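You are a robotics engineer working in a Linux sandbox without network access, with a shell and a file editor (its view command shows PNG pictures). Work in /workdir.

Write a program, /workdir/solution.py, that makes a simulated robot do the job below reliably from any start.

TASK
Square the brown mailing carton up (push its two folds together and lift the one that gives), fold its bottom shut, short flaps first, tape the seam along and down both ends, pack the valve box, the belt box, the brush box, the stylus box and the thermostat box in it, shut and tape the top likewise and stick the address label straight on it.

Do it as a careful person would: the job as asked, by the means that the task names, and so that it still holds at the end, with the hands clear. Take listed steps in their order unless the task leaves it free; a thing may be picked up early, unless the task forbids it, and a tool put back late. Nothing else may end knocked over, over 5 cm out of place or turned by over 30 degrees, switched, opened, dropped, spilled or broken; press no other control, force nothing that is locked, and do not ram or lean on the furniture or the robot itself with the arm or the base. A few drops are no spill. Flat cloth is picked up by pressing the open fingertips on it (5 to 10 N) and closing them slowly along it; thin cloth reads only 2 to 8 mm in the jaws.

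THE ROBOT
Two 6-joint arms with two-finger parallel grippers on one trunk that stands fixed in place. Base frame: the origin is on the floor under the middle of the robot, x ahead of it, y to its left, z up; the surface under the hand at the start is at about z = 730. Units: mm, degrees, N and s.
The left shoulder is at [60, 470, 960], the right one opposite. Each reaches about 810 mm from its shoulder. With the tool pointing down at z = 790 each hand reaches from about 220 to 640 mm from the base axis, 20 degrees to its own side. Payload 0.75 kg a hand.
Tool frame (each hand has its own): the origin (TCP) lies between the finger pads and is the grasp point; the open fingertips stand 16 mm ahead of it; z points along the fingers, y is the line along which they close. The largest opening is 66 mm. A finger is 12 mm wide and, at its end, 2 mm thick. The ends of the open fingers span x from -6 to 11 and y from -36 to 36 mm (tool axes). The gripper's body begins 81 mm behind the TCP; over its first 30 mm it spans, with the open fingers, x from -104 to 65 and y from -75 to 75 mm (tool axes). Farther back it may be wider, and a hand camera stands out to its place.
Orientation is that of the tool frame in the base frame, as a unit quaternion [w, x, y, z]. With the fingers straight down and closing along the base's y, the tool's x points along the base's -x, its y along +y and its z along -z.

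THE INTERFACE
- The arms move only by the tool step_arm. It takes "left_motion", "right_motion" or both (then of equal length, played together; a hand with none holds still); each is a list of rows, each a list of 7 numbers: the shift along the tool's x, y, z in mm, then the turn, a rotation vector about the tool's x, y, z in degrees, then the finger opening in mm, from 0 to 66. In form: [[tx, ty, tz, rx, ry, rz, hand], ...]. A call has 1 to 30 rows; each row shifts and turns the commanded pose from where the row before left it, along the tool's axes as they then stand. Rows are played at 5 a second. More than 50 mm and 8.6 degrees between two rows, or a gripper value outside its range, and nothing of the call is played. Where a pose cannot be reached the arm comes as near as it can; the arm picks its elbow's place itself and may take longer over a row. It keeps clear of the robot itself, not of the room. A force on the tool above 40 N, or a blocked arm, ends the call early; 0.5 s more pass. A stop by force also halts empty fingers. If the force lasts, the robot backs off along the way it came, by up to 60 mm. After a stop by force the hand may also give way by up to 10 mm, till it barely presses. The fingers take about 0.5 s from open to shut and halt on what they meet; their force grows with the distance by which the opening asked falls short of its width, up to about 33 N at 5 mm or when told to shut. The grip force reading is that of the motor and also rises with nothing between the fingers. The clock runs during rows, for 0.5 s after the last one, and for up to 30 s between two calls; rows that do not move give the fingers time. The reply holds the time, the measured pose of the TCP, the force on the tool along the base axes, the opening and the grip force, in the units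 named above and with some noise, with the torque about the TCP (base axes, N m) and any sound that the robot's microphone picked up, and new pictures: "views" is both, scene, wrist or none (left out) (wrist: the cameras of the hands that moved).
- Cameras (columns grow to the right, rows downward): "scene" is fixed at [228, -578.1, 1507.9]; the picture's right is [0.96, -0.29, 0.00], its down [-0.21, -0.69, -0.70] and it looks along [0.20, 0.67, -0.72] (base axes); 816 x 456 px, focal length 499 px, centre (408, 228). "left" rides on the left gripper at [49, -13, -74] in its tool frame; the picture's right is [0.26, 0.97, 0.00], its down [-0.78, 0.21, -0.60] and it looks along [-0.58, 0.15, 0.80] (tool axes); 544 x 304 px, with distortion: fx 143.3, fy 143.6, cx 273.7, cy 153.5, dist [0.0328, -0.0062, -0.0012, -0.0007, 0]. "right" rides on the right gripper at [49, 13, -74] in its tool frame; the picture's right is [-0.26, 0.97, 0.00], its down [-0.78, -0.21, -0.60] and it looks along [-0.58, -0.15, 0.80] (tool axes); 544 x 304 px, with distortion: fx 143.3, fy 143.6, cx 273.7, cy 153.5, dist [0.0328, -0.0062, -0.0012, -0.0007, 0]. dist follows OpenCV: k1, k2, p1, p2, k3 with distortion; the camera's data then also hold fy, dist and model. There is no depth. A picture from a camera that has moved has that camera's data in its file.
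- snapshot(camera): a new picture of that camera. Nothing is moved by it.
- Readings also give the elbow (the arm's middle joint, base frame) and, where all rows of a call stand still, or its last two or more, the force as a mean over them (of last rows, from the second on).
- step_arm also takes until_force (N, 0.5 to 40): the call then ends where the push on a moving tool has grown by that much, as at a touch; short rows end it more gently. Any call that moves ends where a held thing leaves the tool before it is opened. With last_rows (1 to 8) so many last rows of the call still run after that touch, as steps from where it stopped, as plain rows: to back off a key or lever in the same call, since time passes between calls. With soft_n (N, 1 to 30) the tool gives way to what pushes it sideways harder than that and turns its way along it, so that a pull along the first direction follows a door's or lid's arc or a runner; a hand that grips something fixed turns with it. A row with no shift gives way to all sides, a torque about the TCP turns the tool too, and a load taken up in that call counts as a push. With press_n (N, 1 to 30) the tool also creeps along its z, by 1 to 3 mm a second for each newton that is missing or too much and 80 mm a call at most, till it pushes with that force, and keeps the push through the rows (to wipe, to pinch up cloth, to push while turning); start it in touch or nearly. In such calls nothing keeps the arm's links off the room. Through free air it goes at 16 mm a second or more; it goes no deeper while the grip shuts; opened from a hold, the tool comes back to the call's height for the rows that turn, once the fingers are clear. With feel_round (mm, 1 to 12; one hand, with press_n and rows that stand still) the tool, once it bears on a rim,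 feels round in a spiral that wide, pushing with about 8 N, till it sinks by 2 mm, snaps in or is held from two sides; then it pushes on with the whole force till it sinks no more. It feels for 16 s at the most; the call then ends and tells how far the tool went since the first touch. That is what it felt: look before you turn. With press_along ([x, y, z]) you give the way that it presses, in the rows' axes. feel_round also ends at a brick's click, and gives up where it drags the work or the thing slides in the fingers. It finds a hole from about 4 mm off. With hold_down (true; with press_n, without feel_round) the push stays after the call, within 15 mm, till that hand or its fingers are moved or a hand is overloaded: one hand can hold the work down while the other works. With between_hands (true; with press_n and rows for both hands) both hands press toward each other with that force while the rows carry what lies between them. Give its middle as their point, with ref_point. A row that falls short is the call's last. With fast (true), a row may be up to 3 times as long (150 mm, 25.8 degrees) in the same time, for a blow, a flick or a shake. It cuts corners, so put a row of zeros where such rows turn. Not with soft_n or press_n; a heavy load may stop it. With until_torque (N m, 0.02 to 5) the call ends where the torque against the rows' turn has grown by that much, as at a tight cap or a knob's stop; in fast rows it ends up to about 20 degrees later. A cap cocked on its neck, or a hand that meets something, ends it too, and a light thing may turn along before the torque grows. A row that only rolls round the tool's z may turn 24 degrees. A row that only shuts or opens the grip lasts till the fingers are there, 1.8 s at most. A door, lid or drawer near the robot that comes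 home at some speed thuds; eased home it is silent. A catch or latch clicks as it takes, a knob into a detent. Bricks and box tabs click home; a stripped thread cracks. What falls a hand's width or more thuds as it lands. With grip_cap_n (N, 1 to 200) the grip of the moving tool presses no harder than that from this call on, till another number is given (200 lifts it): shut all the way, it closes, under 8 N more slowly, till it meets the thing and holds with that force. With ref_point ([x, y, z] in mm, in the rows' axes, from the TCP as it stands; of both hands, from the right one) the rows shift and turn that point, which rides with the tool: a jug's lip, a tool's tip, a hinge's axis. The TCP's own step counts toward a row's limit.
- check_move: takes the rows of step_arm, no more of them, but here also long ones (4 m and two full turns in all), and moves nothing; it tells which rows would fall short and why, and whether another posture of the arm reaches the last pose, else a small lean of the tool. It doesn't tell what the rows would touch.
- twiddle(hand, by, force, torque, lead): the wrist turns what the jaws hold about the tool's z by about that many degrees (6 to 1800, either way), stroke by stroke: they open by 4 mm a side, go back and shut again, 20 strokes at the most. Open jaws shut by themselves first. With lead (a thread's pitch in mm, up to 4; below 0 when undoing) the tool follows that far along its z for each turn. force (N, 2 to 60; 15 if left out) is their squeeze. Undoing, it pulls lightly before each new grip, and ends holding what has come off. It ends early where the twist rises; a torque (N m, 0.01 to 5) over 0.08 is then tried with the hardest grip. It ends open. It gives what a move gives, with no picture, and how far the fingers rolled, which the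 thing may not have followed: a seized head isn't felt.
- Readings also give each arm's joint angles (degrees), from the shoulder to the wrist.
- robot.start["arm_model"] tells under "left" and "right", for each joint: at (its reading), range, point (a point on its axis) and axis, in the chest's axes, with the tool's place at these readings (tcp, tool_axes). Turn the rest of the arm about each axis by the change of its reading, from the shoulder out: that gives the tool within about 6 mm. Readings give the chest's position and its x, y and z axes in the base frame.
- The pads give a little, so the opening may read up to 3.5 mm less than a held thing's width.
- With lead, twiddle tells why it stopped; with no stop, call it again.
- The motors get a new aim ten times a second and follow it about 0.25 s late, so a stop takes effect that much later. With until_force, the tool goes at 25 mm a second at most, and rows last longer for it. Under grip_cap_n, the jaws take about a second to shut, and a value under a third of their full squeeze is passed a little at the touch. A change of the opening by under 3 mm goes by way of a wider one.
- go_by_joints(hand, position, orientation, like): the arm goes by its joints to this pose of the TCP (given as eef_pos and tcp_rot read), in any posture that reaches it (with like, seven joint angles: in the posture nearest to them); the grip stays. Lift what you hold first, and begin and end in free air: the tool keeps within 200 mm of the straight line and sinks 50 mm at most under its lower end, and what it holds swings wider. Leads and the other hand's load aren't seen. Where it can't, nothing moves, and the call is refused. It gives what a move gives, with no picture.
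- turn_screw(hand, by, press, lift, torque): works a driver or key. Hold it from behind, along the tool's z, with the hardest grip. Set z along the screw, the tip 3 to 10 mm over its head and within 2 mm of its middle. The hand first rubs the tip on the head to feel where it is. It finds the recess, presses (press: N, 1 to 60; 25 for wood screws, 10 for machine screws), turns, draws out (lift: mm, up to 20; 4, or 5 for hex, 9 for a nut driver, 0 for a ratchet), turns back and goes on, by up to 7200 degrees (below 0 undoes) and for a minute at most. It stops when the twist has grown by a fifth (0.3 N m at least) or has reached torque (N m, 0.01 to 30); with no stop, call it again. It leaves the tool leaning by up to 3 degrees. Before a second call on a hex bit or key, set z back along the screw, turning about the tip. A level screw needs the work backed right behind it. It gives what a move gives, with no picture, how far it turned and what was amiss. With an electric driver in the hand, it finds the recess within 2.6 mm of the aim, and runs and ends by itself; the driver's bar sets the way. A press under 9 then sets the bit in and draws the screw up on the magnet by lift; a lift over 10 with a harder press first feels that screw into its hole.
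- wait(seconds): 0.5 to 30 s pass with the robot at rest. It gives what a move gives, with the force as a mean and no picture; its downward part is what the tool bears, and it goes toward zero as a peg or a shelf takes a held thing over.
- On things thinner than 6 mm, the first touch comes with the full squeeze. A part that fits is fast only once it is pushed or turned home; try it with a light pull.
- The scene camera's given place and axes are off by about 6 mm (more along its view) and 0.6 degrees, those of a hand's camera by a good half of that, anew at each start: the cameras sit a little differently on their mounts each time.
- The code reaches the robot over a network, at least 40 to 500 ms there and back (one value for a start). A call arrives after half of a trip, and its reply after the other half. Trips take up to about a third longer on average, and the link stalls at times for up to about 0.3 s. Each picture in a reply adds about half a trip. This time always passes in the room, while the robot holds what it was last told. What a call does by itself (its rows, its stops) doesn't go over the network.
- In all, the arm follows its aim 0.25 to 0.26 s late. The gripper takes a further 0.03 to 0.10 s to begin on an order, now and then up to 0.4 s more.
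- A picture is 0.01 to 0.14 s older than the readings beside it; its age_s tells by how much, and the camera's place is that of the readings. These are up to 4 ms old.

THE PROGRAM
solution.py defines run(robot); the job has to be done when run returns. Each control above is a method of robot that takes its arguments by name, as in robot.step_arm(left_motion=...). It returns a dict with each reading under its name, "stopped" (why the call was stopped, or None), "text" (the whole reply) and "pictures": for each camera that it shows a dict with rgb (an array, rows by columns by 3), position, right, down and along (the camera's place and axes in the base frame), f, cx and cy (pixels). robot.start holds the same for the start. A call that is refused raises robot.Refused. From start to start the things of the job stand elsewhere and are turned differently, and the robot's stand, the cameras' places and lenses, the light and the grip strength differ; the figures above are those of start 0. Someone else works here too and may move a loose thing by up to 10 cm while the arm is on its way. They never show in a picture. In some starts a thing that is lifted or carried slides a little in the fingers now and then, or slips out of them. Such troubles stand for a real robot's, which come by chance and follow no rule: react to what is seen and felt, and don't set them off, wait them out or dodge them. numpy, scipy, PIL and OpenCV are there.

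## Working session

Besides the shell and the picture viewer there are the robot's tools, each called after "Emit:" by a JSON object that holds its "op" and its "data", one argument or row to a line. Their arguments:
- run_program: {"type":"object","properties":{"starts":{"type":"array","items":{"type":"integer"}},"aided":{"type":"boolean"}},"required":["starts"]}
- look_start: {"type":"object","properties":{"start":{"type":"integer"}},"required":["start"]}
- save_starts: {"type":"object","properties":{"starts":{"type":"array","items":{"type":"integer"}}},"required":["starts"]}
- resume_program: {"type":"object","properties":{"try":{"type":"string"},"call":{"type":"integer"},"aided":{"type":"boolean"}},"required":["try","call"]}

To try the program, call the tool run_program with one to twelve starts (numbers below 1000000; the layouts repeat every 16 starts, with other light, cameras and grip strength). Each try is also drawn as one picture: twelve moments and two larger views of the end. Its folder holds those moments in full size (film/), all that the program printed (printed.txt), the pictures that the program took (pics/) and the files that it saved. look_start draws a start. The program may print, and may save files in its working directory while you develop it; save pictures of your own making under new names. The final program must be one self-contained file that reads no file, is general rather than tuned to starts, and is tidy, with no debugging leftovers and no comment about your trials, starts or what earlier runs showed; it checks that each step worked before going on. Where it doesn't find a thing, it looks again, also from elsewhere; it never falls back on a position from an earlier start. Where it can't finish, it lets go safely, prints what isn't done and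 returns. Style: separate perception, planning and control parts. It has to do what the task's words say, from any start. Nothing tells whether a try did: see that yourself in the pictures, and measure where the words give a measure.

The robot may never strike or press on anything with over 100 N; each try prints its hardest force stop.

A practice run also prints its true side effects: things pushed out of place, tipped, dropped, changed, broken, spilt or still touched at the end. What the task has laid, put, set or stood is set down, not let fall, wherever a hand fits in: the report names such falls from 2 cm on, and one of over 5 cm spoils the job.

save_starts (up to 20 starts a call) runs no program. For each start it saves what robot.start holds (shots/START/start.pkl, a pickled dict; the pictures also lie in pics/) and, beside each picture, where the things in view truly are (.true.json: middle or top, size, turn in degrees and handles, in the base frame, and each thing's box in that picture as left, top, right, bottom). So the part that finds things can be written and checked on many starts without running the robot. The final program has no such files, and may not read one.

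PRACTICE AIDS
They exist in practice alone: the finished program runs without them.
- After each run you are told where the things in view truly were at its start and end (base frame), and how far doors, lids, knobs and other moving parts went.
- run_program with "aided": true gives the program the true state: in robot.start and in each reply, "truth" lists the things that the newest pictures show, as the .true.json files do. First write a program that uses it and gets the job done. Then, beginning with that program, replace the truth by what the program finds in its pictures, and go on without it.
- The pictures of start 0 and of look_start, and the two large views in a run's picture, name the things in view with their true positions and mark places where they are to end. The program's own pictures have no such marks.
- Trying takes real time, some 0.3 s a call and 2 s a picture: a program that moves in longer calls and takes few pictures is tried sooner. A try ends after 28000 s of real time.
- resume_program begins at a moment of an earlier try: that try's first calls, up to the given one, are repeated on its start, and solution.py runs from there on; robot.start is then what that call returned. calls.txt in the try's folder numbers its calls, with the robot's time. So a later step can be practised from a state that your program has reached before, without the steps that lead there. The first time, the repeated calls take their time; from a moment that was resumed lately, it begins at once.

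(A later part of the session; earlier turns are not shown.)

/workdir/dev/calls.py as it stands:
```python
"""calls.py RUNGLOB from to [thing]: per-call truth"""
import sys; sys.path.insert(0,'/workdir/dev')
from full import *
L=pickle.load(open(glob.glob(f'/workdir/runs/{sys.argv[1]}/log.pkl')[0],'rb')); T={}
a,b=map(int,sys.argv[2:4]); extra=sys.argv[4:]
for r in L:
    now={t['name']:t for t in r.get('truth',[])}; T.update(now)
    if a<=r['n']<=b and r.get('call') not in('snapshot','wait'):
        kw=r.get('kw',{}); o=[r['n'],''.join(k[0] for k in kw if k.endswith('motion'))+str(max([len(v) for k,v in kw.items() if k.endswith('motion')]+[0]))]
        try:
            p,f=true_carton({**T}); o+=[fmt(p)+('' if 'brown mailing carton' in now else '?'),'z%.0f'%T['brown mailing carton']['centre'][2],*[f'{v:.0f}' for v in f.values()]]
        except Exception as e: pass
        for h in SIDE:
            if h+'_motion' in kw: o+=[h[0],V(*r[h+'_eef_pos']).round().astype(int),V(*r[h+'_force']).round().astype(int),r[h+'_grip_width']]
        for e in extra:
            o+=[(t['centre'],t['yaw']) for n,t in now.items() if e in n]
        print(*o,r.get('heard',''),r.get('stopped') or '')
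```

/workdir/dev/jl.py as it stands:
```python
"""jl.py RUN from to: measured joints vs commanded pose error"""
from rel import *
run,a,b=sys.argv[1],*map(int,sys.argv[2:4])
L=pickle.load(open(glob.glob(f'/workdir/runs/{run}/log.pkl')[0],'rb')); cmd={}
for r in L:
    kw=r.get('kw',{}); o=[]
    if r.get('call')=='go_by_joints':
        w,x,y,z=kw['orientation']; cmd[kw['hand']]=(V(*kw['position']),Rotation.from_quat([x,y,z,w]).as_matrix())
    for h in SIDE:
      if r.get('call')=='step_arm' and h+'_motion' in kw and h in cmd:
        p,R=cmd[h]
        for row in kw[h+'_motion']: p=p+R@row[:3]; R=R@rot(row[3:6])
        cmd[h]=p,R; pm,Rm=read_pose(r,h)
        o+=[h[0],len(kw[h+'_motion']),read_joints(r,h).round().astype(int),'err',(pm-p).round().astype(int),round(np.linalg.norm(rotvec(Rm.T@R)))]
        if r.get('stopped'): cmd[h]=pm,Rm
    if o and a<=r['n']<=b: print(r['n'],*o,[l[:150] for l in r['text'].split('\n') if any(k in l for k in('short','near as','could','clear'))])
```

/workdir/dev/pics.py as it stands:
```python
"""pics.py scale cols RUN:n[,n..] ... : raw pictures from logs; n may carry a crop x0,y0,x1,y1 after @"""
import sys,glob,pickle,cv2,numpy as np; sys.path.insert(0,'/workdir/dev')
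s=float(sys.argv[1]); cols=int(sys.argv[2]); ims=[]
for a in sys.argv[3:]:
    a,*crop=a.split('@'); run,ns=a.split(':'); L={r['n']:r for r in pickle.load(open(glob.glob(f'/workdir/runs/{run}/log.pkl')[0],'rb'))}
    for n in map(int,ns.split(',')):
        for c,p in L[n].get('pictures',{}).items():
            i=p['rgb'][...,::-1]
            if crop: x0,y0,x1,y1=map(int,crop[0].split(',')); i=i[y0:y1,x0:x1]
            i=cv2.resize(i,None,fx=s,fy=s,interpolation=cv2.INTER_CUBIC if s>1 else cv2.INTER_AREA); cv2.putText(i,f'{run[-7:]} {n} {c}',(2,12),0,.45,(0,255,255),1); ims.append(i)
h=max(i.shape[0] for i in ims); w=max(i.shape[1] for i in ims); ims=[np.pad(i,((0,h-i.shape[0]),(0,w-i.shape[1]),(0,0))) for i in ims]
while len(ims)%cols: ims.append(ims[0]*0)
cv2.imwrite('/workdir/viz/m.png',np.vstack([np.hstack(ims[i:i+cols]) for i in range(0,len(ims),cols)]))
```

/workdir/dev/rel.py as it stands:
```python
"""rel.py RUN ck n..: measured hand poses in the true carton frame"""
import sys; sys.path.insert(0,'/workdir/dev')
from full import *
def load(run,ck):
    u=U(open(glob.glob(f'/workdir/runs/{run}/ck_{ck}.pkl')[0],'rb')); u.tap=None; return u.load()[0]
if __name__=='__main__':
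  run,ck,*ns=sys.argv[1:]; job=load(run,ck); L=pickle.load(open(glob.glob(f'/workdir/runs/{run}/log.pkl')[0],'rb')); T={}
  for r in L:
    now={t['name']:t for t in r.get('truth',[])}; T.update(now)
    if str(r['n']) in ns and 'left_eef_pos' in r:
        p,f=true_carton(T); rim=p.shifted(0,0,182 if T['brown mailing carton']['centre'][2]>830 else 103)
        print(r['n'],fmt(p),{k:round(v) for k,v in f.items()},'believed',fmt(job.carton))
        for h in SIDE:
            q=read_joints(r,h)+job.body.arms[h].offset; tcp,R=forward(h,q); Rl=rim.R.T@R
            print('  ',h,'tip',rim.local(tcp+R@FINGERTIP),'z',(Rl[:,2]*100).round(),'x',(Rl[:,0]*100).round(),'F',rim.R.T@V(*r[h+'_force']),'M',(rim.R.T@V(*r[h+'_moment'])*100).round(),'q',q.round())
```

Emit:
{"op": "run_program", "data": {
  "starts": [18,20,21,23,24,25,26,27],
  "aided": true
}}

```text
start 18: the program ran to its end; ended at 213 s after 115 calls; force stops 3, the hardest at 43 N; side effects: order board is still touched; picture: runs/070_start18/film.png
truly, at the start (base frame, mm): brown mailing carton middle [327.0, -16.0, 732.0], turned -93.0 degrees; valve box middle [292.0, 283.0, 758.0], turned 178.0 degrees; brown mailing carton inside top [283.0, -14.0, 813.0], turned -93.0 degrees; belt box middle [287.0, 400.0, 751.0], turned 178.0 degrees; brush box middle [415.0, 282.0, 753.0], turned 178.0 degrees; stylus box middle [387.0, 400.0, 750.0], turned 178.0 degrees; thermostat box middle [471.0, 382.0, 755.0], turned 178.0 degrees; address label middle [509.0, -280.0, 805.0], turned -90.0 degrees; brown mailing carton left wall middle [329.0, 14.0, 738.0], turned to 2.0 degrees (shut 90.0, open 0.0); brown mailing carton left bottom flap middle [241.0, 18.0, 738.0], turned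 to 0.0 degrees (shut 90.0, open 0.0); brown mailing carton front bottom flap middle [236.0, -11.0, 732.0], turned to 0.0 degrees (shut 90.0, open 0.0); brown mailing carton left top flap middle [416.0, 9.0, 738.0], turned to 0.0 degrees (shut 90.0, open 0.0); brown mailing carton back wall middle [318.0, -176.0, 741.0], turned to 178.0 degrees (shut 90.0, open 0.0); brown mailing carton back bottom flap middle [227.0, -171.0, 741.0], turned to 0.0 degrees (shut 90.0, open 0.0); order board middle [373.0, 346.0, 734.0], turned 88.0 degrees; brown mailing carton front top flap middle [418.0, -22.0, 732.0], turned to 0.0 degrees (shut 90.0, open 0.0)
truly, at the end (base frame, mm): brown mailing carton middle [338.0, 132.0, 732.0], turned -92.0 degrees; valve box middle [296.0, 315.0, 758.0], turned 176.0 degrees; brown mailing carton inside top [294.0, 134.0, 813.0], turned -92.0 degrees; belt box middle [288.0, 399.0, 751.0], turned 178.0 degrees; brush box middle [426.0, 283.0, 753.0], turned 179.0 degrees; stylus box middle [388.0, 400.0, 750.0], turned 178.0 degrees; thermostat box middle [471.0, 382.0, 755.0], turned 178.0 degrees; address label middle [509.0, -280.0, 805.0], turned -90.0 degrees; brown mailing carton left wall middle [341.0, 189.0, 793.0], turned to 46.8 degrees (shut 90.0, open 0.0); brown mailing carton right wall middle [332.0, -34.0, 791.0], turned to 46.8 degrees (shut 90.0, open 0.0); order board middle [373.0, 346.0, 734.0], turned 88.0 degrees; brown mailing carton left bottom flap middle [253.0, 192.0, 793.0], turned to 0.2 degrees (shut 90.0, open 0.0); brown mailing carton right bottom flap middle [244.0, -30.0, 791.0], turned to -0.0 degrees (shut 90.0, open 0.0); brown mailing carton left top flap middle [428.0, 185.0, 793.0], turned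 to 0.0 degrees (shut 90.0, open 0.0); brown mailing carton right top flap middle [419.0, -37.0, 791.0], turned to -0.0 degrees (shut 90.0, open 0.0); brown mailing carton back wall middle [334.0, 23.0, 852.0], turned to 133.2 degrees (shut 90.0, open 0.0)
truly, parts that move: brown mailing carton left wall turns from 90 (shut) to 0 (open) degrees: 2 at the start, 2 to 95.3 on the way, 46.8 at the end; brown mailing carton left bottom flap turns from 90 (shut) to 0 (open) degrees: 0 at the start, 0 to 0.2 on the way, 0.2 at the end; brown mailing carton front bottom flap turns from 90 (shut) to 0 (open) degrees: 0 at the start, 0 to 0.1 on the way, 0.1 at the end; brown mailing carton left top flap turns from 90 (shut) to 0 (open) degrees: 0 at the start, 0 to 0 on the way, 0 at the end; brown mailing carton back wall turns from 90 (shut) to 0 (open) degrees: 178 at the start, 84.7 to 178 on the way, 133.2 at the end; brown mailing carton back bottom flap turns from 90 (shut) to 0 (open) degrees: 0 at the start, 0 to 0.1 on the way, 0.1 at the end; brown mailing carton front top flap turns from 90 (shut) to 0 (open) degrees: 0 at the start, 0 to 0.2 on the way, 0.2 at the end; brown mailing carton back top flap turns from 90 (shut) to 0 (open) degrees: 0 at the start, 0 to 0.1 on the way, 0.1 at the end
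trouble 69 the carton has not stayed square
trouble 74 stopped in row 15 (left hand): the force on the tool passed its limit at 43 N (the reading
trouble 95 stopped in row 20 (left hand): the force on the tool passed its limit at 40 N (the reading
trouble 114 stopped in row 16 (left hand): the force on the tool passed its limit at 40 N (the reading

start 20: the program ran to its end; ended at 917 s after 474 calls; force stops 1, the hardest at 40 N; side effects: order left top is still touched; order back top is still touched; picture: runs/070_start20/film.png
truly, at the start (base frame, mm): brown mailing carton middle [361.0, 42.0, 732.0], turned -97.0 degrees; valve box middle [292.0, 395.0, 758.0], turned 121.0 degrees; brown mailing carton inside top [317.0, 47.0, 813.0], turned -97.0 degrees; belt box middle [387.0, 463.0, 751.0], turned 121.0 degrees; brush box middle [359.0, 292.0, 753.0], turned 121.0 degrees; stylus box middle [442.0, 380.0, 750.0], turned 121.0 degrees; thermostat box middle [473.0, 300.0, 755.0], turned 121.0 degrees; address label middle [559.0, -280.0, 805.0], turned -90.0 degrees; order board middle [389.0, 362.0, 734.0], turned 31.0 degrees; brown mailing carton back bottom flap middle [250.0, -105.0, 741.0], turned to 0.0 degrees (shut 90.0, open 0.0); brown mailing carton back wall middle [341.0, -117.0, 741.0], turned to 178.0 degrees (shut 90.0, open 0.0); brown mailing carton front bottom flap middle [271.0, 53.0, 732.0], turned to 0.0 degrees (shut 90.0, open 0.0); brown mailing carton left bottom flap middle [278.0, 83.0, 738.0], turned to 0.0 degrees (shut 90.0, open 0.0); brown mailing carton right bottom flap middle [250.0, -136.0, 735.0], turned to -0.0 degrees (shut 90.0, open 0.0); brown mailing carton left wall middle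 [365.0, 71.0, 738.0], turned to 2.0 degrees (shut 90.0, open 0.0); brown mailing carton right wall middle [337.0, -147.0, 735.0], turned to 2.0 degrees (shut 90.0, open 0.0)
truly, at the end (base frame, mm): brown mailing carton middle [436.0, 41.0, 782.0], turned -87.0 degrees; valve box middle [387.0, 88.0, 756.0], turned 93.0 degrees; brown mailing carton inside top [354.0, 37.0, 738.0], turned -87.0 degrees; belt box middle [391.0, -19.0, 749.0], turned -85.0 degrees; brush box middle [314.0, 91.0, 751.0], turned 95.0 degrees; stylus box middle [325.0, -32.0, 748.0], turned -85.0 degrees; thermostat box middle [323.0, 30.0, 749.0], turned 5.0 degrees; address label middle [559.0, -280.0, 805.0], turned -90.0 degrees; brown mailing carton left top flap middle [351.0, 108.0, 812.0], turned to 114.3 degrees (shut 90.0, open 0.0); brown mailing carton right top flap middle [357.0, -38.0, 830.0], turned to 88.5 degrees (shut 90.0, open 0.0); brown mailing carton left wall middle [348.0, 145.0, 782.0], turned to 87.8 degrees (shut 90.0, open 0.0); brown mailing carton right wall middle [360.0, -78.0, 782.0], turned to 87.8 degrees (shut 90.0, open 0.0); brown mailing carton left bottom flap middle [352.0, 105.0, 735.0], turned to 89.7 degrees (shut 90.0, open 0.0); brown mailing carton front top flap middle [464.0, 42.0, 863.0], turned to -43.6 degrees (shut 90.0, open 0.0); brown mailing carton back top flap middle [282.0, 27.0, 873.0], turned to 13.1 degrees (shut 90.0, open 0.0); brown mailing carton front bottom flap middle [395.0, 39.0, 732.0], turned to 90.0 degrees (shut 90.0, open 0.0)
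truly, parts that move: brown mailing carton back bottom flap turns from 90 (shut) to 0 (open) degrees: 0 at the start, -52.2 to 90.4 on the way, 90 at the end; brown mailing carton back wall turns from 90 (shut) to 0 (open) degrees: 178 at the start, 45 to 178 on the way, 92.2 at the end; brown mailing carton front bottom flap turns from 90 (shut) to 0 (open) degrees: 0 at the start, -46 to 90.6 on the way, 90 at the end; brown mailing carton left bottom flap turns from 90 (shut) to 0 (open) degrees: 0 at the start, 0 to 157.1 on the way, 89.7 at the end; brown mailing carton right bottom flap turns from 90 (shut) to 0 (open) degrees: -0 at the start, -0 to 153 on the way, 89.7 at the end; brown mailing carton left wall turns from 90 (shut) to 0 (open) degrees: 2 at the start, 2 to 135 on the way, 87.8 at the end; brown mailing carton right wall turns from 90 (shut) to 0 (open) degrees: 2 at the start, 2 to 135 on the way, 87.8 at the end; brown mailing carton left top flap turns from 90 (shut) to 0 (open) degrees: 0 at the start, 0 to 130.7 on the way, 114.3 at the end
trouble 58 it has been moved
trouble 387 a long flap does not go down
trouble 413 a long flap does not go down
trouble 473 stopped in row 17 (right hand): the force on the tool passed its limit at 40 N (the readin

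start 21: the program ran to its end; ended at 915 s after 476 calls; force stops 0; side effects: order back top is still touched; order front top is still touched; picture: runs/070_start21/film.png
truly, at the start (base frame, mm): brown mailing carton middle [367.0, -19.0, 732.0], turned -81.0 degrees; valve box middle [282.0, 302.0, 758.0], turned 172.0 degrees; brown mailing carton inside top [323.0, -25.0, 813.0], turned -81.0 degrees; belt box middle [288.0, 419.0, 751.0], turned 172.0 degrees; brush box middle [404.0, 289.0, 753.0], turned 172.0 degrees; stylus box middle [388.0, 410.0, 750.0], turned 172.0 degrees; thermostat box middle [469.0, 383.0, 755.0], turned 172.0 degrees; address label middle [559.0, -330.0, 805.0], turned -90.0 degrees; order board middle [368.0, 357.0, 734.0], turned 82.0 degrees; brown mailing carton left bottom flap middle [276.0, -2.0, 738.0], turned to 0.0 degrees (shut 90.0, open 0.0); brown mailing carton front bottom flap middle [277.0, -32.0, 732.0], turned to 0.0 degrees (shut 90.0, open 0.0); brown mailing carton left wall middle [363.0, 11.0, 738.0], turned to 2.0 degrees (shut 90.0, open 0.0); brown mailing carton back bottom flap middle [301.0, -190.0, 741.0], turned to 0.0 degrees (shut 90.0, open 0.0); brown mailing carton back wall middle [391.0, -177.0, 741.0], turned to 178.0 degrees (shut 90.0, open 0.0); brown mailing carton left top flap middle [449.0, 24.0, 738.0], turned to 0.0 degrees (shut 90.0, open 0.0); brown mailing carton front top flap middle [457.0, -5.0, 732.0], turned to 0.0 degrees (shut 90.0, open 0.0)
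truly, at the end (base frame, mm): brown mailing carton middle [434.0, 91.0, 782.0], turned -74.0 degrees; valve box middle [378.0, 122.0, 756.0], turned 105.0 degrees; belt box middle [401.0, 23.0, 749.0], turned -72.0 degrees; stylus box middle [342.0, -8.0, 748.0], turned -75.0 degrees; address label middle [559.0, -330.0, 805.0], turned -90.0 degrees; brown mailing carton back top flap middle [318.0, 51.0, 833.0], turned to 90.3 degrees (shut 90.0, open 0.0); brown mailing carton front top flap middle [414.0, 85.0, 868.0], turned to 30.5 degrees (shut 90.0, open 0.0); brown mailing carton right top flap middle [375.0, -3.0, 829.0], turned to 90.1 degrees (shut 90.0, open 0.0); brown mailing carton back wall middle [279.0, 40.0, 782.0], turned to 92.1 degrees (shut 90.0, open 0.0); brown mailing carton left top flap middle [338.0, 134.0, 829.0], turned to 90.2 degrees (shut 90.0, open 0.0); brown mailing carton back bottom flap middle [318.0, 51.0, 732.0], turned to 90.0 degrees (shut 90.0, open 0.0); brown mailing carton right wall middle [387.0, -42.0, 782.0], turned to 87.9 degrees (shut 90.0, open 0.0); brown mailing carton right bottom flap middle [375.0, -3.0, 735.0], turned to 89.8 degrees (shut 90.0, open 0.0); brown mailing carton front bottom flap middle [395.0, 79.0, 732.0], turned to 90.0 degrees (shut 90.0, open 0.0); brown mailing carton left wall middle [325.0, 173.0, 782.0], turned to 87.9 degrees (shut 90.0, open 0.0); brown mailing carton left bottom flap middle [338.0, 134.0, 735.0], turned to 89.8 degrees (shut 90.0, open 0.0)
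truly, parts that move: brown mailing carton left bottom flap turns from 90 (shut) to 0 (open) degrees: 0 at the start, 0 to 157.5 on the way, 89.8 at the end; brown mailing carton front bottom flap turns from 90 (shut) to 0 (open) degrees: 0 at the start, -54.6 to 90.6 on the way, 90 at the end; brown mailing carton left wall turns from 90 (shut) to 0 (open) degrees: 2 at the start, 2 to 95.7 on the way, 87.9 at the end; brown mailing carton back bottom flap turns from 90 (shut) to 0 (open) degrees: 0 at the start, -58.6 to 90.4 on the way, 90 at the end; brown mailing carton back wall turns from 90 (shut) to 0 (open) degrees: 178 at the start, 45 to 178 on the way, 92.1 at the end; brown mailing carton left top flap turns from 90 (shut) to 0 (open) degrees: 0 at the start, 0 to 130.9 on the way, 90.2 at the end; brown mailing carton front top flap turns from 90 (shut) to 0 (open) degrees: 0 at the start, -95.9 to 60.7 on the way, 30.5 at the end; brown mailing carton back top flap turns from 90 (shut) to 0 (open) degrees: 0 at the start, -95.4 to 90.3 on the way, 90.3 at the end
trouble 279 it does not lie right in the fingers
trouble 385 a long flap does not go down
trouble 411 a long flap does not go down
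trouble 475 a long flap does not go down

start 23: the program ran to its end; ended at 1177 s after 561 calls; force stops 0; side effects: order back top is still touched; order front top is still touched; picture: runs/070_start23/film.png
truly, at the start (base frame, mm): brown mailing carton middle [490.0, 105.0, 732.0], turned -90.0 degrees; valve box middle [430.0, 458.0, 758.0], turned 98.0 degrees; brown mailing carton inside top [445.0, 105.0, 813.0], turned -90.0 degrees; belt box middle [543.0, 484.0, 751.0], turned 98.0 degrees; brush box middle [451.0, 337.0, 753.0], turned 98.0 degrees; stylus box middle [562.0, 386.0, 750.0], turned 98.0 degrees; thermostat box middle [559.0, 300.0, 755.0], turned 98.0 degrees; address label middle [659.0, -230.0, 805.0], turned -90.0 degrees; brown mailing carton back bottom flap middle [399.0, -55.0, 741.0], turned to 0.0 degrees (shut 90.0, open 0.0); brown mailing carton right bottom flap middle [403.0, -85.0, 735.0], turned to -0.0 degrees (shut 90.0, open 0.0); brown mailing carton front bottom flap middle [399.0, 105.0, 732.0], turned to 0.0 degrees (shut 90.0, open 0.0); brown mailing carton left bottom flap middle [403.0, 135.0, 738.0], turned to 0.0 degrees (shut 90.0, open 0.0); brown mailing carton back wall middle [490.0, -55.0, 741.0], turned to 178.0 degrees (shut 90.0, open 0.0); brown mailing carton right wall middle [490.0, -85.0, 735.0], turned to 2.0 degrees (shut 90.0, open 0.0); order board middle [506.0, 390.0, 734.0], turned 8.0 degrees; brown mailing carton left wall middle [490.0, 135.0, 738.0], turned to 2.0 degrees (shut 90.0, open 0.0)
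truly, at the end (base frame, mm): brown mailing carton middle [475.0, 70.0, 782.0], turned -75.0 degrees; valve box middle [421.0, 104.0, 756.0], turned 105.0 degrees; belt box middle [443.0, -3.0, 749.0], turned -74.0 degrees; address label middle [659.0, -230.0, 805.0], turned -90.0 degrees; brown mailing carton back top flap middle [358.0, 32.0, 833.0], turned to 90.3 degrees (shut 90.0, open 0.0); brown mailing carton front top flap middle [451.0, 63.0, 865.0], turned to 38.6 degrees (shut 90.0, open 0.0); brown mailing carton right top flap middle [414.0, -24.0, 829.0], turned to 90.0 degrees (shut 90.0, open 0.0); brown mailing carton back wall middle [319.0, 21.0, 782.0], turned to 92.3 degrees (shut 90.0, open 0.0); brown mailing carton left top flap middle [380.0, 115.0, 829.0], turned to 90.0 degrees (shut 90.0, open 0.0); brown mailing carton right wall middle [426.0, -63.0, 782.0], turned to 87.7 degrees (shut 90.0, open 0.0); brown mailing carton left wall middle [368.0, 153.0, 782.0], turned to 87.7 degrees (shut 90.0, open 0.0); brown mailing carton front bottom flap middle [436.0, 59.0, 732.0], turned to 90.0 degrees (shut 90.0, open 0.0); brown mailing carton left bottom flap middle [380.0, 114.0, 735.0], turned to 89.8 degrees (shut 90.0, open 0.0); order board middle [506.0, 390.0, 734.0], turned 8.0 degrees; label feeder middle [685.0, -230.0, 767.0], turned -90.0 degrees; carton leaflet middle [845.0, -45.0, 863.0], turned -90.0 degrees
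truly, parts that move: brown mailing carton back bottom flap turns from 90 (shut) to 0 (open) degrees: 0 at the start, -56.5 to 90.4 on the way, 90.1 at the end; brown mailing carton right bottom flap turns from 90 (shut) to 0 (open) degrees: -0 at the start, -0 to 153.8 on the way, 89.7 at the end; brown mailing carton front bottom flap turns from 90 (shut) to 0 (open) degrees: 0 at the start, -50.1 to 90.6 on the way, 90 at the end; brown mailing carton left bottom flap turns from 90 (shut) to 0 (open) degrees: 0 at the start, 0 to 157.5 on the way, 89.8 at the end; brown mailing carton back wall turns from 90 (shut) to 0 (open) degrees: 178 at the start, 45 to 178 on the way, 92.3 at the end; brown mailing carton right wall turns from 90 (shut) to 0 (open) degrees: 2 at the start, 2 to 135 on the way, 87.7 at the end; brown mailing carton left wall turns from 90 (shut) to 0 (open) degrees: 2 at the start, 2 to 94.5 on the way, 87.7 at the end; brown mailing carton left top flap turns from 90 (shut) to 0 (open) degrees: 0 at the start, 0 to 130.8 on the way, 90 at the end
trouble 216 the tape does not cover the seam and its ends
trouble 275 the tape gun does not get round the corner
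trouble 534 a long flap does not go down
trouble 560 a long flap does not go down

start 24: the program ran to its end; ended at 254 s after 126 calls; force stops 2, the hardest at 42 N; side effects: order right is still touched; order left is still touched; order thermostat is still touched; picture: runs/070_start24/film.png
truly, at the start (base frame, mm): brown mailing carton middle [406.0, 18.0, 732.0], turned -87.0 degrees; valve box middle [535.0, 421.0, 758.0], turned 2.0 degrees; brown mailing carton inside top [362.0, 16.0, 813.0], turned -87.0 degrees; belt box middle [549.0, 306.0, 751.0], turned 2.0 degrees; brush box middle [412.0, 413.0, 753.0], turned 2.0 degrees; stylus box middle [449.0, 297.0, 750.0], turned 2.0 degrees; thermostat box middle [365.0, 309.0, 755.0], turned 2.0 degrees; address label middle [597.0, -277.0, 805.0], turned -92.0 degrees; order board middle [459.0, 353.0, 734.0], turned -88.0 degrees; brown mailing carton front bottom flap middle [315.0, 13.0, 732.0], turned to 0.0 degrees (shut 90.0, open 0.0); brown mailing carton left bottom flap middle [317.0, 43.0, 738.0], turned to 0.0 degrees (shut 90.0, open 0.0); brown mailing carton back bottom flap middle [325.0, -147.0, 741.0], turned to 0.0 degrees (shut 90.0, open 0.0); brown mailing carton right bottom flap middle [330.0, -177.0, 735.0], turned to -0.0 degrees (shut 90.0, open 0.0); brown mailing carton left wall middle [404.0, 48.0, 738.0], turned to 2.0 degrees (shut 90.0, open 0.0); brown mailing carton back wall middle [416.0, -141.0, 741.0], turned to 178.0 degrees (shut 90.0, open 0.0); brown mailing carton right wall middle [418.0, -171.0, 735.0], turned to 2.0 degrees (shut 90.0, open 0.0)
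truly, at the end (base frame, mm): brown mailing carton middle [386.0, 134.0, 757.0], turned -88.0 degrees; valve box middle [537.0, 420.0, 758.0], turned 2.0 degrees; brown mailing carton inside top [341.0, 151.0, 836.0], turned -88.0 degrees; belt box middle [552.0, 305.0, 751.0], turned 2.0 degrees; brush box middle [414.0, 411.0, 753.0], turned 2.0 degrees; stylus box middle [448.0, 315.0, 750.0], turned -2.0 degrees; thermostat box middle [366.0, 330.0, 755.0], turned -4.0 degrees; address label middle [597.0, -277.0, 805.0], turned -92.0 degrees; brown mailing carton right wall middle [391.0, 22.0, 864.0], turned to 74.5 degrees (shut 90.0, open 0.0); brown mailing carton left wall middle [382.0, 240.0, 814.0], turned to 74.5 degrees (shut 90.0, open 0.0); brown mailing carton right bottom flap middle [303.0, 19.0, 863.0], turned to -0.0 degrees (shut 90.0, open 0.0); brown mailing carton right top flap middle [478.0, 26.0, 863.0], turned to -0.0 degrees (shut 90.0, open 0.0); brown mailing carton left top flap middle [469.0, 244.0, 814.0], turned to 0.0 degrees (shut 90.0, open 0.0); brown mailing carton left bottom flap middle [294.0, 236.0, 814.0], turned to 0.6 degrees (shut 90.0, open 0.0); order board middle [462.0, 351.0, 734.0], turned -88.0 degrees; brown mailing carton back wall middle [386.0, 129.0, 920.0], turned to 105.5 degrees (shut 90.0, open 0.0)
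truly, parts that move: brown mailing carton front bottom flap turns from 90 (shut) to 0 (open) degrees: 0 at the start, 0 to 0.5 on the way, 0.5 at the end; brown mailing carton left bottom flap turns from 90 (shut) to 0 (open) degrees: 0 at the start, 0 to 0.6 on the way, 0.6 at the end; brown mailing carton back bottom flap turns from 90 (shut) to 0 (open) degrees: 0 at the start, 0 to 0.1 on the way, 0.1 at the end; brown mailing carton right bottom flap turns from 90 (shut) to 0 (open) degrees: -0 at the start, -0 to -0 on the way, -0 at the end; brown mailing carton left wall turns from 90 (shut) to 0 (open) degrees: 2 at the start, 2 to 96.6 on the way, 74.5 at the end; brown mailing carton back wall turns from 90 (shut) to 0 (open) degrees: 178 at the start, 83.4 to 178 on the way, 105.5 at the end; brown mailing carton right wall turns from 90 (shut) to 0 (open) degrees: 2 at the start, 2 to 96.6 on the way, 74.5 at the end; brown mailing carton left top flap turns from 90 (shut) to 0 (open) degrees: 0 at the start, 0 to 0 on the way, 0 at the end
trouble 81 the carton has not stayed square
trouble 89 the right hand cannot reach [389. 135. 860.]
trouble 104 stopped in row 16 (left hand): the force on the tool passed its limit at 40 N (the reading
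trouble 125 stopped in row 24 (left hand): the force on the tool passed its limit at 42 N (the reading

start 25: the program ran to its end; ended at 221 s after 130 calls; force stops 1, the hardest at 40 N; side effects: order right is still touched; picture: runs/070_start25/film.png
truly, at the start (base frame, mm): brown mailing carton middle [390.0, 55.0, 732.0], turned -90.0 degrees; valve box middle [315.0, 469.0, 758.0], turned 87.0 degrees; brown mailing carton inside top [345.0, 55.0, 813.0], turned -90.0 degrees; belt box middle [431.0, 474.0, 751.0], turned 87.0 degrees; brush box middle [313.0, 346.0, 753.0], turned 87.0 degrees; stylus box middle [431.0, 373.0, 750.0], turned 87.0 degrees; thermostat box middle [412.0, 290.0, 755.0], turned 87.0 degrees; address label middle [559.0, -280.0, 805.0], turned -90.0 degrees; brown mailing carton front bottom flap middle [299.0, 55.0, 732.0], turned to 0.0 degrees (shut 90.0, open 0.0); brown mailing carton left bottom flap middle [303.0, 85.0, 738.0], turned to 0.0 degrees (shut 90.0, open 0.0); brown mailing carton back bottom flap middle [299.0, -105.0, 741.0], turned to 0.0 degrees (shut 90.0, open 0.0); brown mailing carton left wall middle [390.0, 85.0, 738.0], turned to 2.0 degrees (shut 90.0, open 0.0); brown mailing carton back wall middle [390.0, -105.0, 741.0], turned to 178.0 degrees (shut 90.0, open 0.0); brown mailing carton right bottom flap middle [303.0, -135.0, 735.0], turned to -0.0 degrees (shut 90.0, open 0.0); brown mailing carton right wall middle [390.0, -135.0, 735.0], turned to 2.0 degrees (shut 90.0, open 0.0); order board middle [377.0, 388.0, 734.0], turned -3.0 degrees
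truly, at the end (base frame, mm): brown mailing carton middle [378.0, 136.0, 775.0], turned -93.0 degrees; valve box middle [314.0, 473.0, 758.0], turned 87.0 degrees; brown mailing carton inside top [335.0, 171.0, 850.0], turned -93.0 degrees; belt box middle [430.0, 477.0, 751.0], turned 87.0 degrees; brush box middle [312.0, 350.0, 753.0], turned 87.0 degrees; stylus box middle [430.0, 377.0, 750.0], turned 87.0 degrees; thermostat box middle [411.0, 329.0, 755.0], turned 89.0 degrees; address label middle [559.0, -280.0, 805.0], turned -90.0 degrees; brown mailing carton right wall middle [373.0, 44.0, 901.0], turned to 73.3 degrees (shut 90.0, open 0.0); brown mailing carton right bottom flap middle [286.0, 48.0, 901.0], turned to 0.0 degrees (shut 90.0, open 0.0); brown mailing carton right top flap middle [461.0, 39.0, 901.0], turned to 0.0 degrees (shut 90.0, open 0.0); brown mailing carton back wall middle [379.0, 157.0, 938.0], turned to 106.7 degrees (shut 90.0, open 0.0); brown mailing carton back bottom flap middle [288.0, 161.0, 938.0], turned to 0.1 degrees (shut 90.0, open 0.0); brown mailing carton back top flap middle [471.0, 152.0, 938.0], turned to 0.1 degrees (shut 90.0, open 0.0); brown mailing carton front bottom flap middle [287.0, 141.0, 776.0], turned to 0.2 degrees (shut 90.0, open 0.0); brown mailing carton front top flap middle [469.0, 131.0, 775.0], turned to -0.0 degrees (shut 90.0, open 0.0)
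truly, parts that move: brown mailing carton front bottom flap turns from 90 (shut) to 0 (open) degrees: 0 at the start, 0 to 0.3 on the way, 0.2 at the end; brown mailing carton left bottom flap turns from 90 (shut) to 0 (open) degrees: 0 at the start, 0 to 1.4 on the way, 1.3 at the end; brown mailing carton back bottom flap turns from 90 (shut) to 0 (open) degrees: 0 at the start, 0 to 0.1 on the way, 0.1 at the end; brown mailing carton left wall turns from 90 (shut) to 0 (open) degrees: 2 at the start, 2 to 95.7 on the way, 73.3 at the end; brown mailing carton back wall turns from 90 (shut) to 0 (open) degrees: 178 at the start, 84.3 to 178 on the way, 106.7 at the end; brown mailing carton right bottom flap turns from 90 (shut) to 0 (open) degrees: -0 at the start, -0 to -0 on the way, 0 at the end; brown mailing carton right wall turns from 90 (shut) to 0 (open) degrees: 2 at the start, 2 to 95.7 on the way, 73.3 at the end; brown mailing carton left top flap turns from 90 (shut) to 0 (open) degrees: 0 at the start, 0 to 0.3 on the way, 0.3 at the end
trouble 83 the carton has not stayed square
trouble 88 stopped in row 16 (left hand): the force on the tool passed its limit at 40 N (the reading
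trouble 111 the right hand cannot reach [384. 140. 846.]
trouble 129 the right hand cannot reach [383. 133. 851.]

start 26: the program ran to its end; ended at 1014 s after 471 calls; force stops 1, the hardest at 41 N; side effects: order back top is still touched; order front top is still touched; picture: runs/070_start26/film.png
truly, at the start (base frame, mm): brown mailing carton middle [490.0, 105.0, 732.0], turned -90.0 degrees; valve box middle [413.0, 364.0, 758.0], turned 170.0 degrees; brown mailing carton inside top [445.0, 105.0, 813.0], turned -90.0 degrees; belt box middle [423.0, 480.0, 751.0], turned 170.0 degrees; brush box middle [534.0, 346.0, 753.0], turned 170.0 degrees; stylus box middle [523.0, 467.0, 750.0], turned 170.0 degrees; thermostat box middle [603.0, 437.0, 755.0], turned 170.0 degrees; address label middle [659.0, -230.0, 805.0], turned -90.0 degrees; order board middle [501.0, 415.0, 734.0], turned 80.0 degrees; brown mailing carton back bottom flap middle [399.0, -55.0, 741.0], turned to 0.0 degrees (shut 90.0, open 0.0); brown mailing carton right bottom flap middle [403.0, -85.0, 735.0], turned to -0.0 degrees (shut 90.0, open 0.0); brown mailing carton front bottom flap middle [399.0, 105.0, 732.0], turned to 0.0 degrees (shut 90.0, open 0.0); brown mailing carton back wall middle [490.0, -55.0, 741.0], turned to 178.0 degrees (shut 90.0, open 0.0); brown mailing carton left bottom flap middle [403.0, 135.0, 738.0], turned to 0.0 degrees (shut 90.0, open 0.0); brown mailing carton right wall middle [490.0, -85.0, 735.0], turned to 2.0 degrees (shut 90.0, open 0.0); brown mailing carton left wall middle [490.0, 135.0, 738.0], turned to 2.0 degrees (shut 90.0, open 0.0)
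truly, at the end (base frame, mm): brown mailing carton middle [460.0, 89.0, 782.0], turned -76.0 degrees; valve box middle [406.0, 128.0, 756.0], turned 105.0 degrees; belt box middle [431.0, 26.0, 749.0], turned -74.0 degrees; address label middle [659.0, -230.0, 805.0], turned -90.0 degrees; brown mailing carton back top flap middle [342.0, 55.0, 833.0], turned to 90.3 degrees (shut 90.0, open 0.0); brown mailing carton front top flap middle [436.0, 84.0, 866.0], turned to 36.6 degrees (shut 90.0, open 0.0); brown mailing carton right top flap middle [396.0, -2.0, 829.0], turned to 90.0 degrees (shut 90.0, open 0.0); brown mailing carton back wall middle [302.0, 45.0, 782.0], turned to 92.1 degrees (shut 90.0, open 0.0); brown mailing carton left top flap middle [366.0, 137.0, 829.0], turned to 90.0 degrees (shut 90.0, open 0.0); brown mailing carton right wall middle [407.0, -42.0, 782.0], turned to 87.8 degrees (shut 90.0, open 0.0); brown mailing carton left wall middle [355.0, 176.0, 782.0], turned to 87.8 degrees (shut 90.0, open 0.0); brown mailing carton front bottom flap middle [420.0, 80.0, 732.0], turned to 90.0 degrees (shut 90.0, open 0.0); brown mailing carton left bottom flap middle [366.0, 137.0, 735.0], turned to 89.8 degrees (shut 90.0, open 0.0); order board middle [501.0, 415.0, 734.0], turned 80.0 degrees; red t-shirt middle [796.0, 323.0, 760.0]; label feeder middle [685.0, -230.0, 767.0], turned -90.0 degrees
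truly, parts that move: brown mailing carton back bottom flap turns from 90 (shut) to 0 (open) degrees: 0 at the start, -57.6 to 90.4 on the way, 90 at the end; brown mailing carton right bottom flap turns from 90 (shut) to 0 (open) degrees: -0 at the start, -0 to 153.2 on the way, 89.7 at the end; brown mailing carton front bottom flap turns from 90 (shut) to 0 (open) degrees: 0 at the start, -46.4 to 90.6 on the way, 90 at the end; brown mailing carton back wall turns from 90 (shut) to 0 (open) degrees: 178 at the start, 47.9 to 178 on the way, 92.1 at the end; brown mailing carton left bottom flap turns from 90 (shut) to 0 (open) degrees: 0 at the start, 0 to 157.8 on the way, 89.8 at the end; brown mailing carton right wall turns from 90 (shut) to 0 (open) degrees: 2 at the start, 2 to 132.1 on the way, 87.8 at the end; brown mailing carton left wall turns from 90 (shut) to 0 (open) degrees: 2 at the start, 2 to 94.6 on the way, 87.8 at the end; brown mailing carton left top flap turns from 90 (shut) to 0 (open) degrees: 0 at the start, 0 to 130.9 on the way, 90 at the end
trouble 355 a long flap does not go down
trouble 381 a long flap does not go down
trouble 445 stopped in row 23 (left hand): the force on the tool passed its limit at 41 N (the reading
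trouble 470 a long flap does not go down

start 27: the program ran to its end; ended at 915 s after 475 calls; force stops 0; side effects: order back top is still touched; order front top is still touched; picture: runs/070_start27/film.png
truly, at the start (base frame, mm): brown mailing carton middle [437.0, 1.0, 732.0], turned -123.0 degrees; valve box middle [432.0, 454.0, 758.0], turned 16.0 degrees; brown mailing carton inside top [400.0, 25.0, 813.0], turned -123.0 degrees; belt box middle [475.0, 346.0, 751.0], turned 16.0 degrees; brush box middle [315.0, 416.0, 753.0], turned 16.0 degrees; stylus box middle [380.0, 313.0, 750.0], turned 16.0 degrees; thermostat box middle [295.0, 303.0, 755.0], turned 16.0 degrees; address label middle [550.0, -327.0, 805.0], turned -91.0 degrees; brown mailing carton back bottom flap middle [273.0, -82.0, 741.0], turned to 0.0 degrees (shut 90.0, open 0.0); brown mailing carton front bottom flap middle [361.0, 51.0, 732.0], turned to 0.0 degrees (shut 90.0, open 0.0); brown mailing carton right bottom flap middle [260.0, -110.0, 735.0], turned to -0.0 degrees (shut 90.0, open 0.0); brown mailing carton left bottom flap middle [381.0, 74.0, 738.0], turned to 0.0 degrees (shut 90.0, open 0.0); brown mailing carton back wall middle [349.0, -133.0, 741.0], turned to 178.0 degrees (shut 90.0, open 0.0); brown mailing carton right wall middle [333.0, -158.0, 735.0], turned to 2.0 degrees (shut 90.0, open 0.0); brown mailing carton left wall middle [454.0, 26.0, 738.0], turned to 2.0 degrees (shut 90.0, open 0.0); brown mailing carton back top flap middle [426.0, -183.0, 741.0], turned to 0.0 degrees (shut 90.0, open 0.0)
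truly, at the end (base frame, mm): brown mailing carton middle [452.0, 84.0, 782.0], turned -72.0 degrees; valve box middle [392.0, 118.0, 756.0], turned 107.0 degrees; belt box middle [422.0, 18.0, 749.0], turned 108.0 degrees; address label middle [550.0, -327.0, 805.0], turned -91.0 degrees; brown mailing carton back top flap middle [337.0, 41.0, 833.0], turned to 90.3 degrees (shut 90.0, open 0.0); brown mailing carton front top flap middle [428.0, 76.0, 865.0], turned to 38.7 degrees (shut 90.0, open 0.0); brown mailing carton right top flap middle [395.0, -12.0, 829.0], turned to 90.0 degrees (shut 90.0, open 0.0); brown mailing carton back wall middle [298.0, 29.0, 782.0], turned to 92.2 degrees (shut 90.0, open 0.0); brown mailing carton left top flap middle [355.0, 125.0, 829.0], turned to 90.0 degrees (shut 90.0, open 0.0); brown mailing carton right wall middle [409.0, -50.0, 782.0], turned to 87.8 degrees (shut 90.0, open 0.0); brown mailing carton left wall middle [341.0, 163.0, 782.0], turned to 87.8 degrees (shut 90.0, open 0.0); brown mailing carton front bottom flap middle [413.0, 72.0, 732.0], turned to 90.0 degrees (shut 90.0, open 0.0); brown mailing carton left bottom flap middle [355.0, 125.0, 735.0], turned to 89.8 degrees (shut 90.0, open 0.0); order board middle [376.0, 369.0, 734.0], turned -74.0 degrees; red t-shirt middle [696.0, 223.0, 760.0]; carton leaflet middle [757.0, -111.0, 863.0], turned -89.0 degrees
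truly, parts that move: brown mailing carton back bottom flap turns from 90 (shut) to 0 (open) degrees: 0 at the start, -55 to 90.4 on the way, 90.1 at the end; brown mailing carton front bottom flap turns from 90 (shut) to 0 (open) degrees: 0 at the start, -54.4 to 90.6 on the way, 90 at the end; brown mailing carton right bottom flap turns from 90 (shut) to 0 (open) degrees: -0 at the start, -0 to 153.7 on the way, 89.8 at the end; brown mailing carton left bottom flap turns from 90 (shut) to 0 (open) degrees: 0 at the start, 0 to 157.4 on the way, 89.8 at the end; brown mailing carton back wall turns from 90 (shut) to 0 (open) degrees: 178 at the start, 45 to 178 on the way, 92.2 at the end; brown mailing carton right wall turns from 90 (shut) to 0 (open) degrees: 2 at the start, 2 to 135 on the way, 87.8 at the end; brown mailing carton left wall turns from 90 (shut) to 0 (open) degrees: 2 at the start, 2 to 135 on the way, 87.8 at the end; brown mailing carton back top flap turns from 90 (shut) to 0 (open) degrees: 0 at the start, -95.8 to 90.3 on the way, 90.3 at the end
trouble 211 the tape does not cover the seam and its ends
trouble 337 it has been moved
trouble 448 a long flap does not go down
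trouble 474 a long flap does not go down
```

```bash
cd /workdir/dev; ls -la ../runs/070_start21/log.pkl; awk '/^STEP 16/{f=1} f' ../runs/070_start21/dev.txt | head -8 | cut -c1-200; python3 calls.py 070_start21 374 385; python3 rel.py 070_start21 16 383 384 385; python3 jl.py 070_start21 380 385; python3 pics.py 2.2 2 070_start21:386@60,130,420,400 070_start27:449@330,60,690,330 070_start23:535@300,60,660,330 070_start26:356@300,60,660,330
```

```text
-rw-r--r-- 1 agent agent 9755869 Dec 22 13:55 ../runs/070_start21/log.pkl
STEP 16 fold the long top flaps call 376 t=703
  378 -- across l dp [ 0. -0.  5.] F [-8.  6. 29.] 0.0 r dp [-1. -2. -0.] F [2. 2. 1.] 0.1
  381 -- long l dp [ 1. -0.  5.] F [-6.  6. 28.] 0.0 r dp [-10.   5.   5.] F [-5. -6. 16.] 0.1
  385 -- long l dp [35.  6. 34.] F [12.  2. 29.] 0.0 r dp [-10.   6.   5.] F [-7. -6. 15.] 0.1
Trouble with "fold the long top flaps": a long flap does not go down
   at ['fold_long:178'] call 385
   bB=90 rB=90 bT=90 fT=39 lT=90 rT=90 bW=92 lW=88 rW=88
STEP 16 fold the long top flaps call 398 t=746
377 l13 (359,60,-79.0) z782 -2 79 88 -54 -51 l [368 148 952] [0 0 3] 0.0  
378 l15 (359,60,-79.0) z782 -2 105 88 -54 -51 l [370 148 838] [-8  6 29] 0.0  
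379 r21 (359,60,-79.0) z782 -2 105 88 -54 -51 r [186  11 939] [1 0 2] 0.1  
380 r4 (359,60,-79.0) z782 -2 105 88 -54 -51 r [186  12 861] [ 2 -1  2] 0.1  
381 r23 (359,60,-79.0) z782 -2 105 90 90 -51 r [322  42 852] [-5 -6 16] 0.1  
382 l6 (359,60,-79.0) z782 -2 90 90 90 -51 l [368 147 953] [-1  0 -4] 0.0  
383 l6 (359,60,-79.0) z782 -2 90 90 90 -51 l [523 128 935] [-7  5 -1] 0.0  
384 l4 (359,60,-79.0) z782 -2 90 90 90 -51 l [523 127 857] [2 0 2] 0.0  
385 l23 (359,60,-79.0) z782 -2 90 90 90 39 l [413 109 873] [12  2 29] 0.0  
383 (359,60,-79.0) {'skew': -2, 'left': 90, 'right': 90, 'near': 90, 'far': -51} believed (360,56,-80.5)
   left tip [-17.8 175.4  94.5] z [ 58.  -1. -81.] x [-81.   2. -58.] F [-5.9 -6.  -1.1] M [ 3. -6.  0.] q [-28.  33.  72. -34.  56.  67.]
   right tip [  6.4 -38.2   4. ] z [-65.   5. -76.] x [-76.   6.  65.] F [ 4.5 -5.8 17. ] M [-4.  7. -3.] q [54. 35. 89. 51. 35. 99.]
384 (359,60,-79.0) {'skew': -2, 'left': 90, 'right': 90, 'near': 90, 'far': -51} believed (360,56,-80.5)
   left tip [-17.3 175.9  16.3] z [ 58.  -1. -82.] x [-82.   3. -58.] F [0.4 1.5 2.5] M [-6.  9. -2.] q [-28.  39.  77. -38.  47.  75.]
   right tip [  6.4 -38.2   4. ] z [-65.   5. -76.] x [-76.   6.  65.] F [ 5.2 -6.  16.8] M [-7.  8. -8.] q [54. 35. 89. 51. 35. 99.]
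385 (359,60,-79.0) {'skew': -2, 'left': 90, 'right': 90, 'near': 90, 'far': 39} believed (360,56,-80.5)
   left tip [-21.7  66.3  32.4] z [ 62.   8. -78.] x [-78.   2. -62.] F [ 0.4 11.8 28.7] M [-57.  76. -44.] q [-38.  21. 106. -50.  27.  80.]
   right tip [  6.3 -38.    3.8] z [-65.   5. -76.] x [-76.   6.  65.] F [ 4.1 -7.6 15.1] M [ 47.   5. -53.] q [54. 35. 89. 51. 35. 99.]
380 r 4 [ 69  20 113  63  18  95] err [ 0 -1 -4] 0 []
381 r 23 [54 35 89 51 34 97] err [-7  8 13] 1 []
382 l 6 [-27   8 126 -95  48 128] err [ -6   1 -15] 2 []
383 l 6 [-27  33  72 -33  58  68] err [ -3   5 -10] 1 []
384 l 4 [-27  39  77 -37  49  75] err [ 0  4 -6] 1 []
385 l 23 [-37  21 107 -49  29  81] err [37  2 41] 7 []
```

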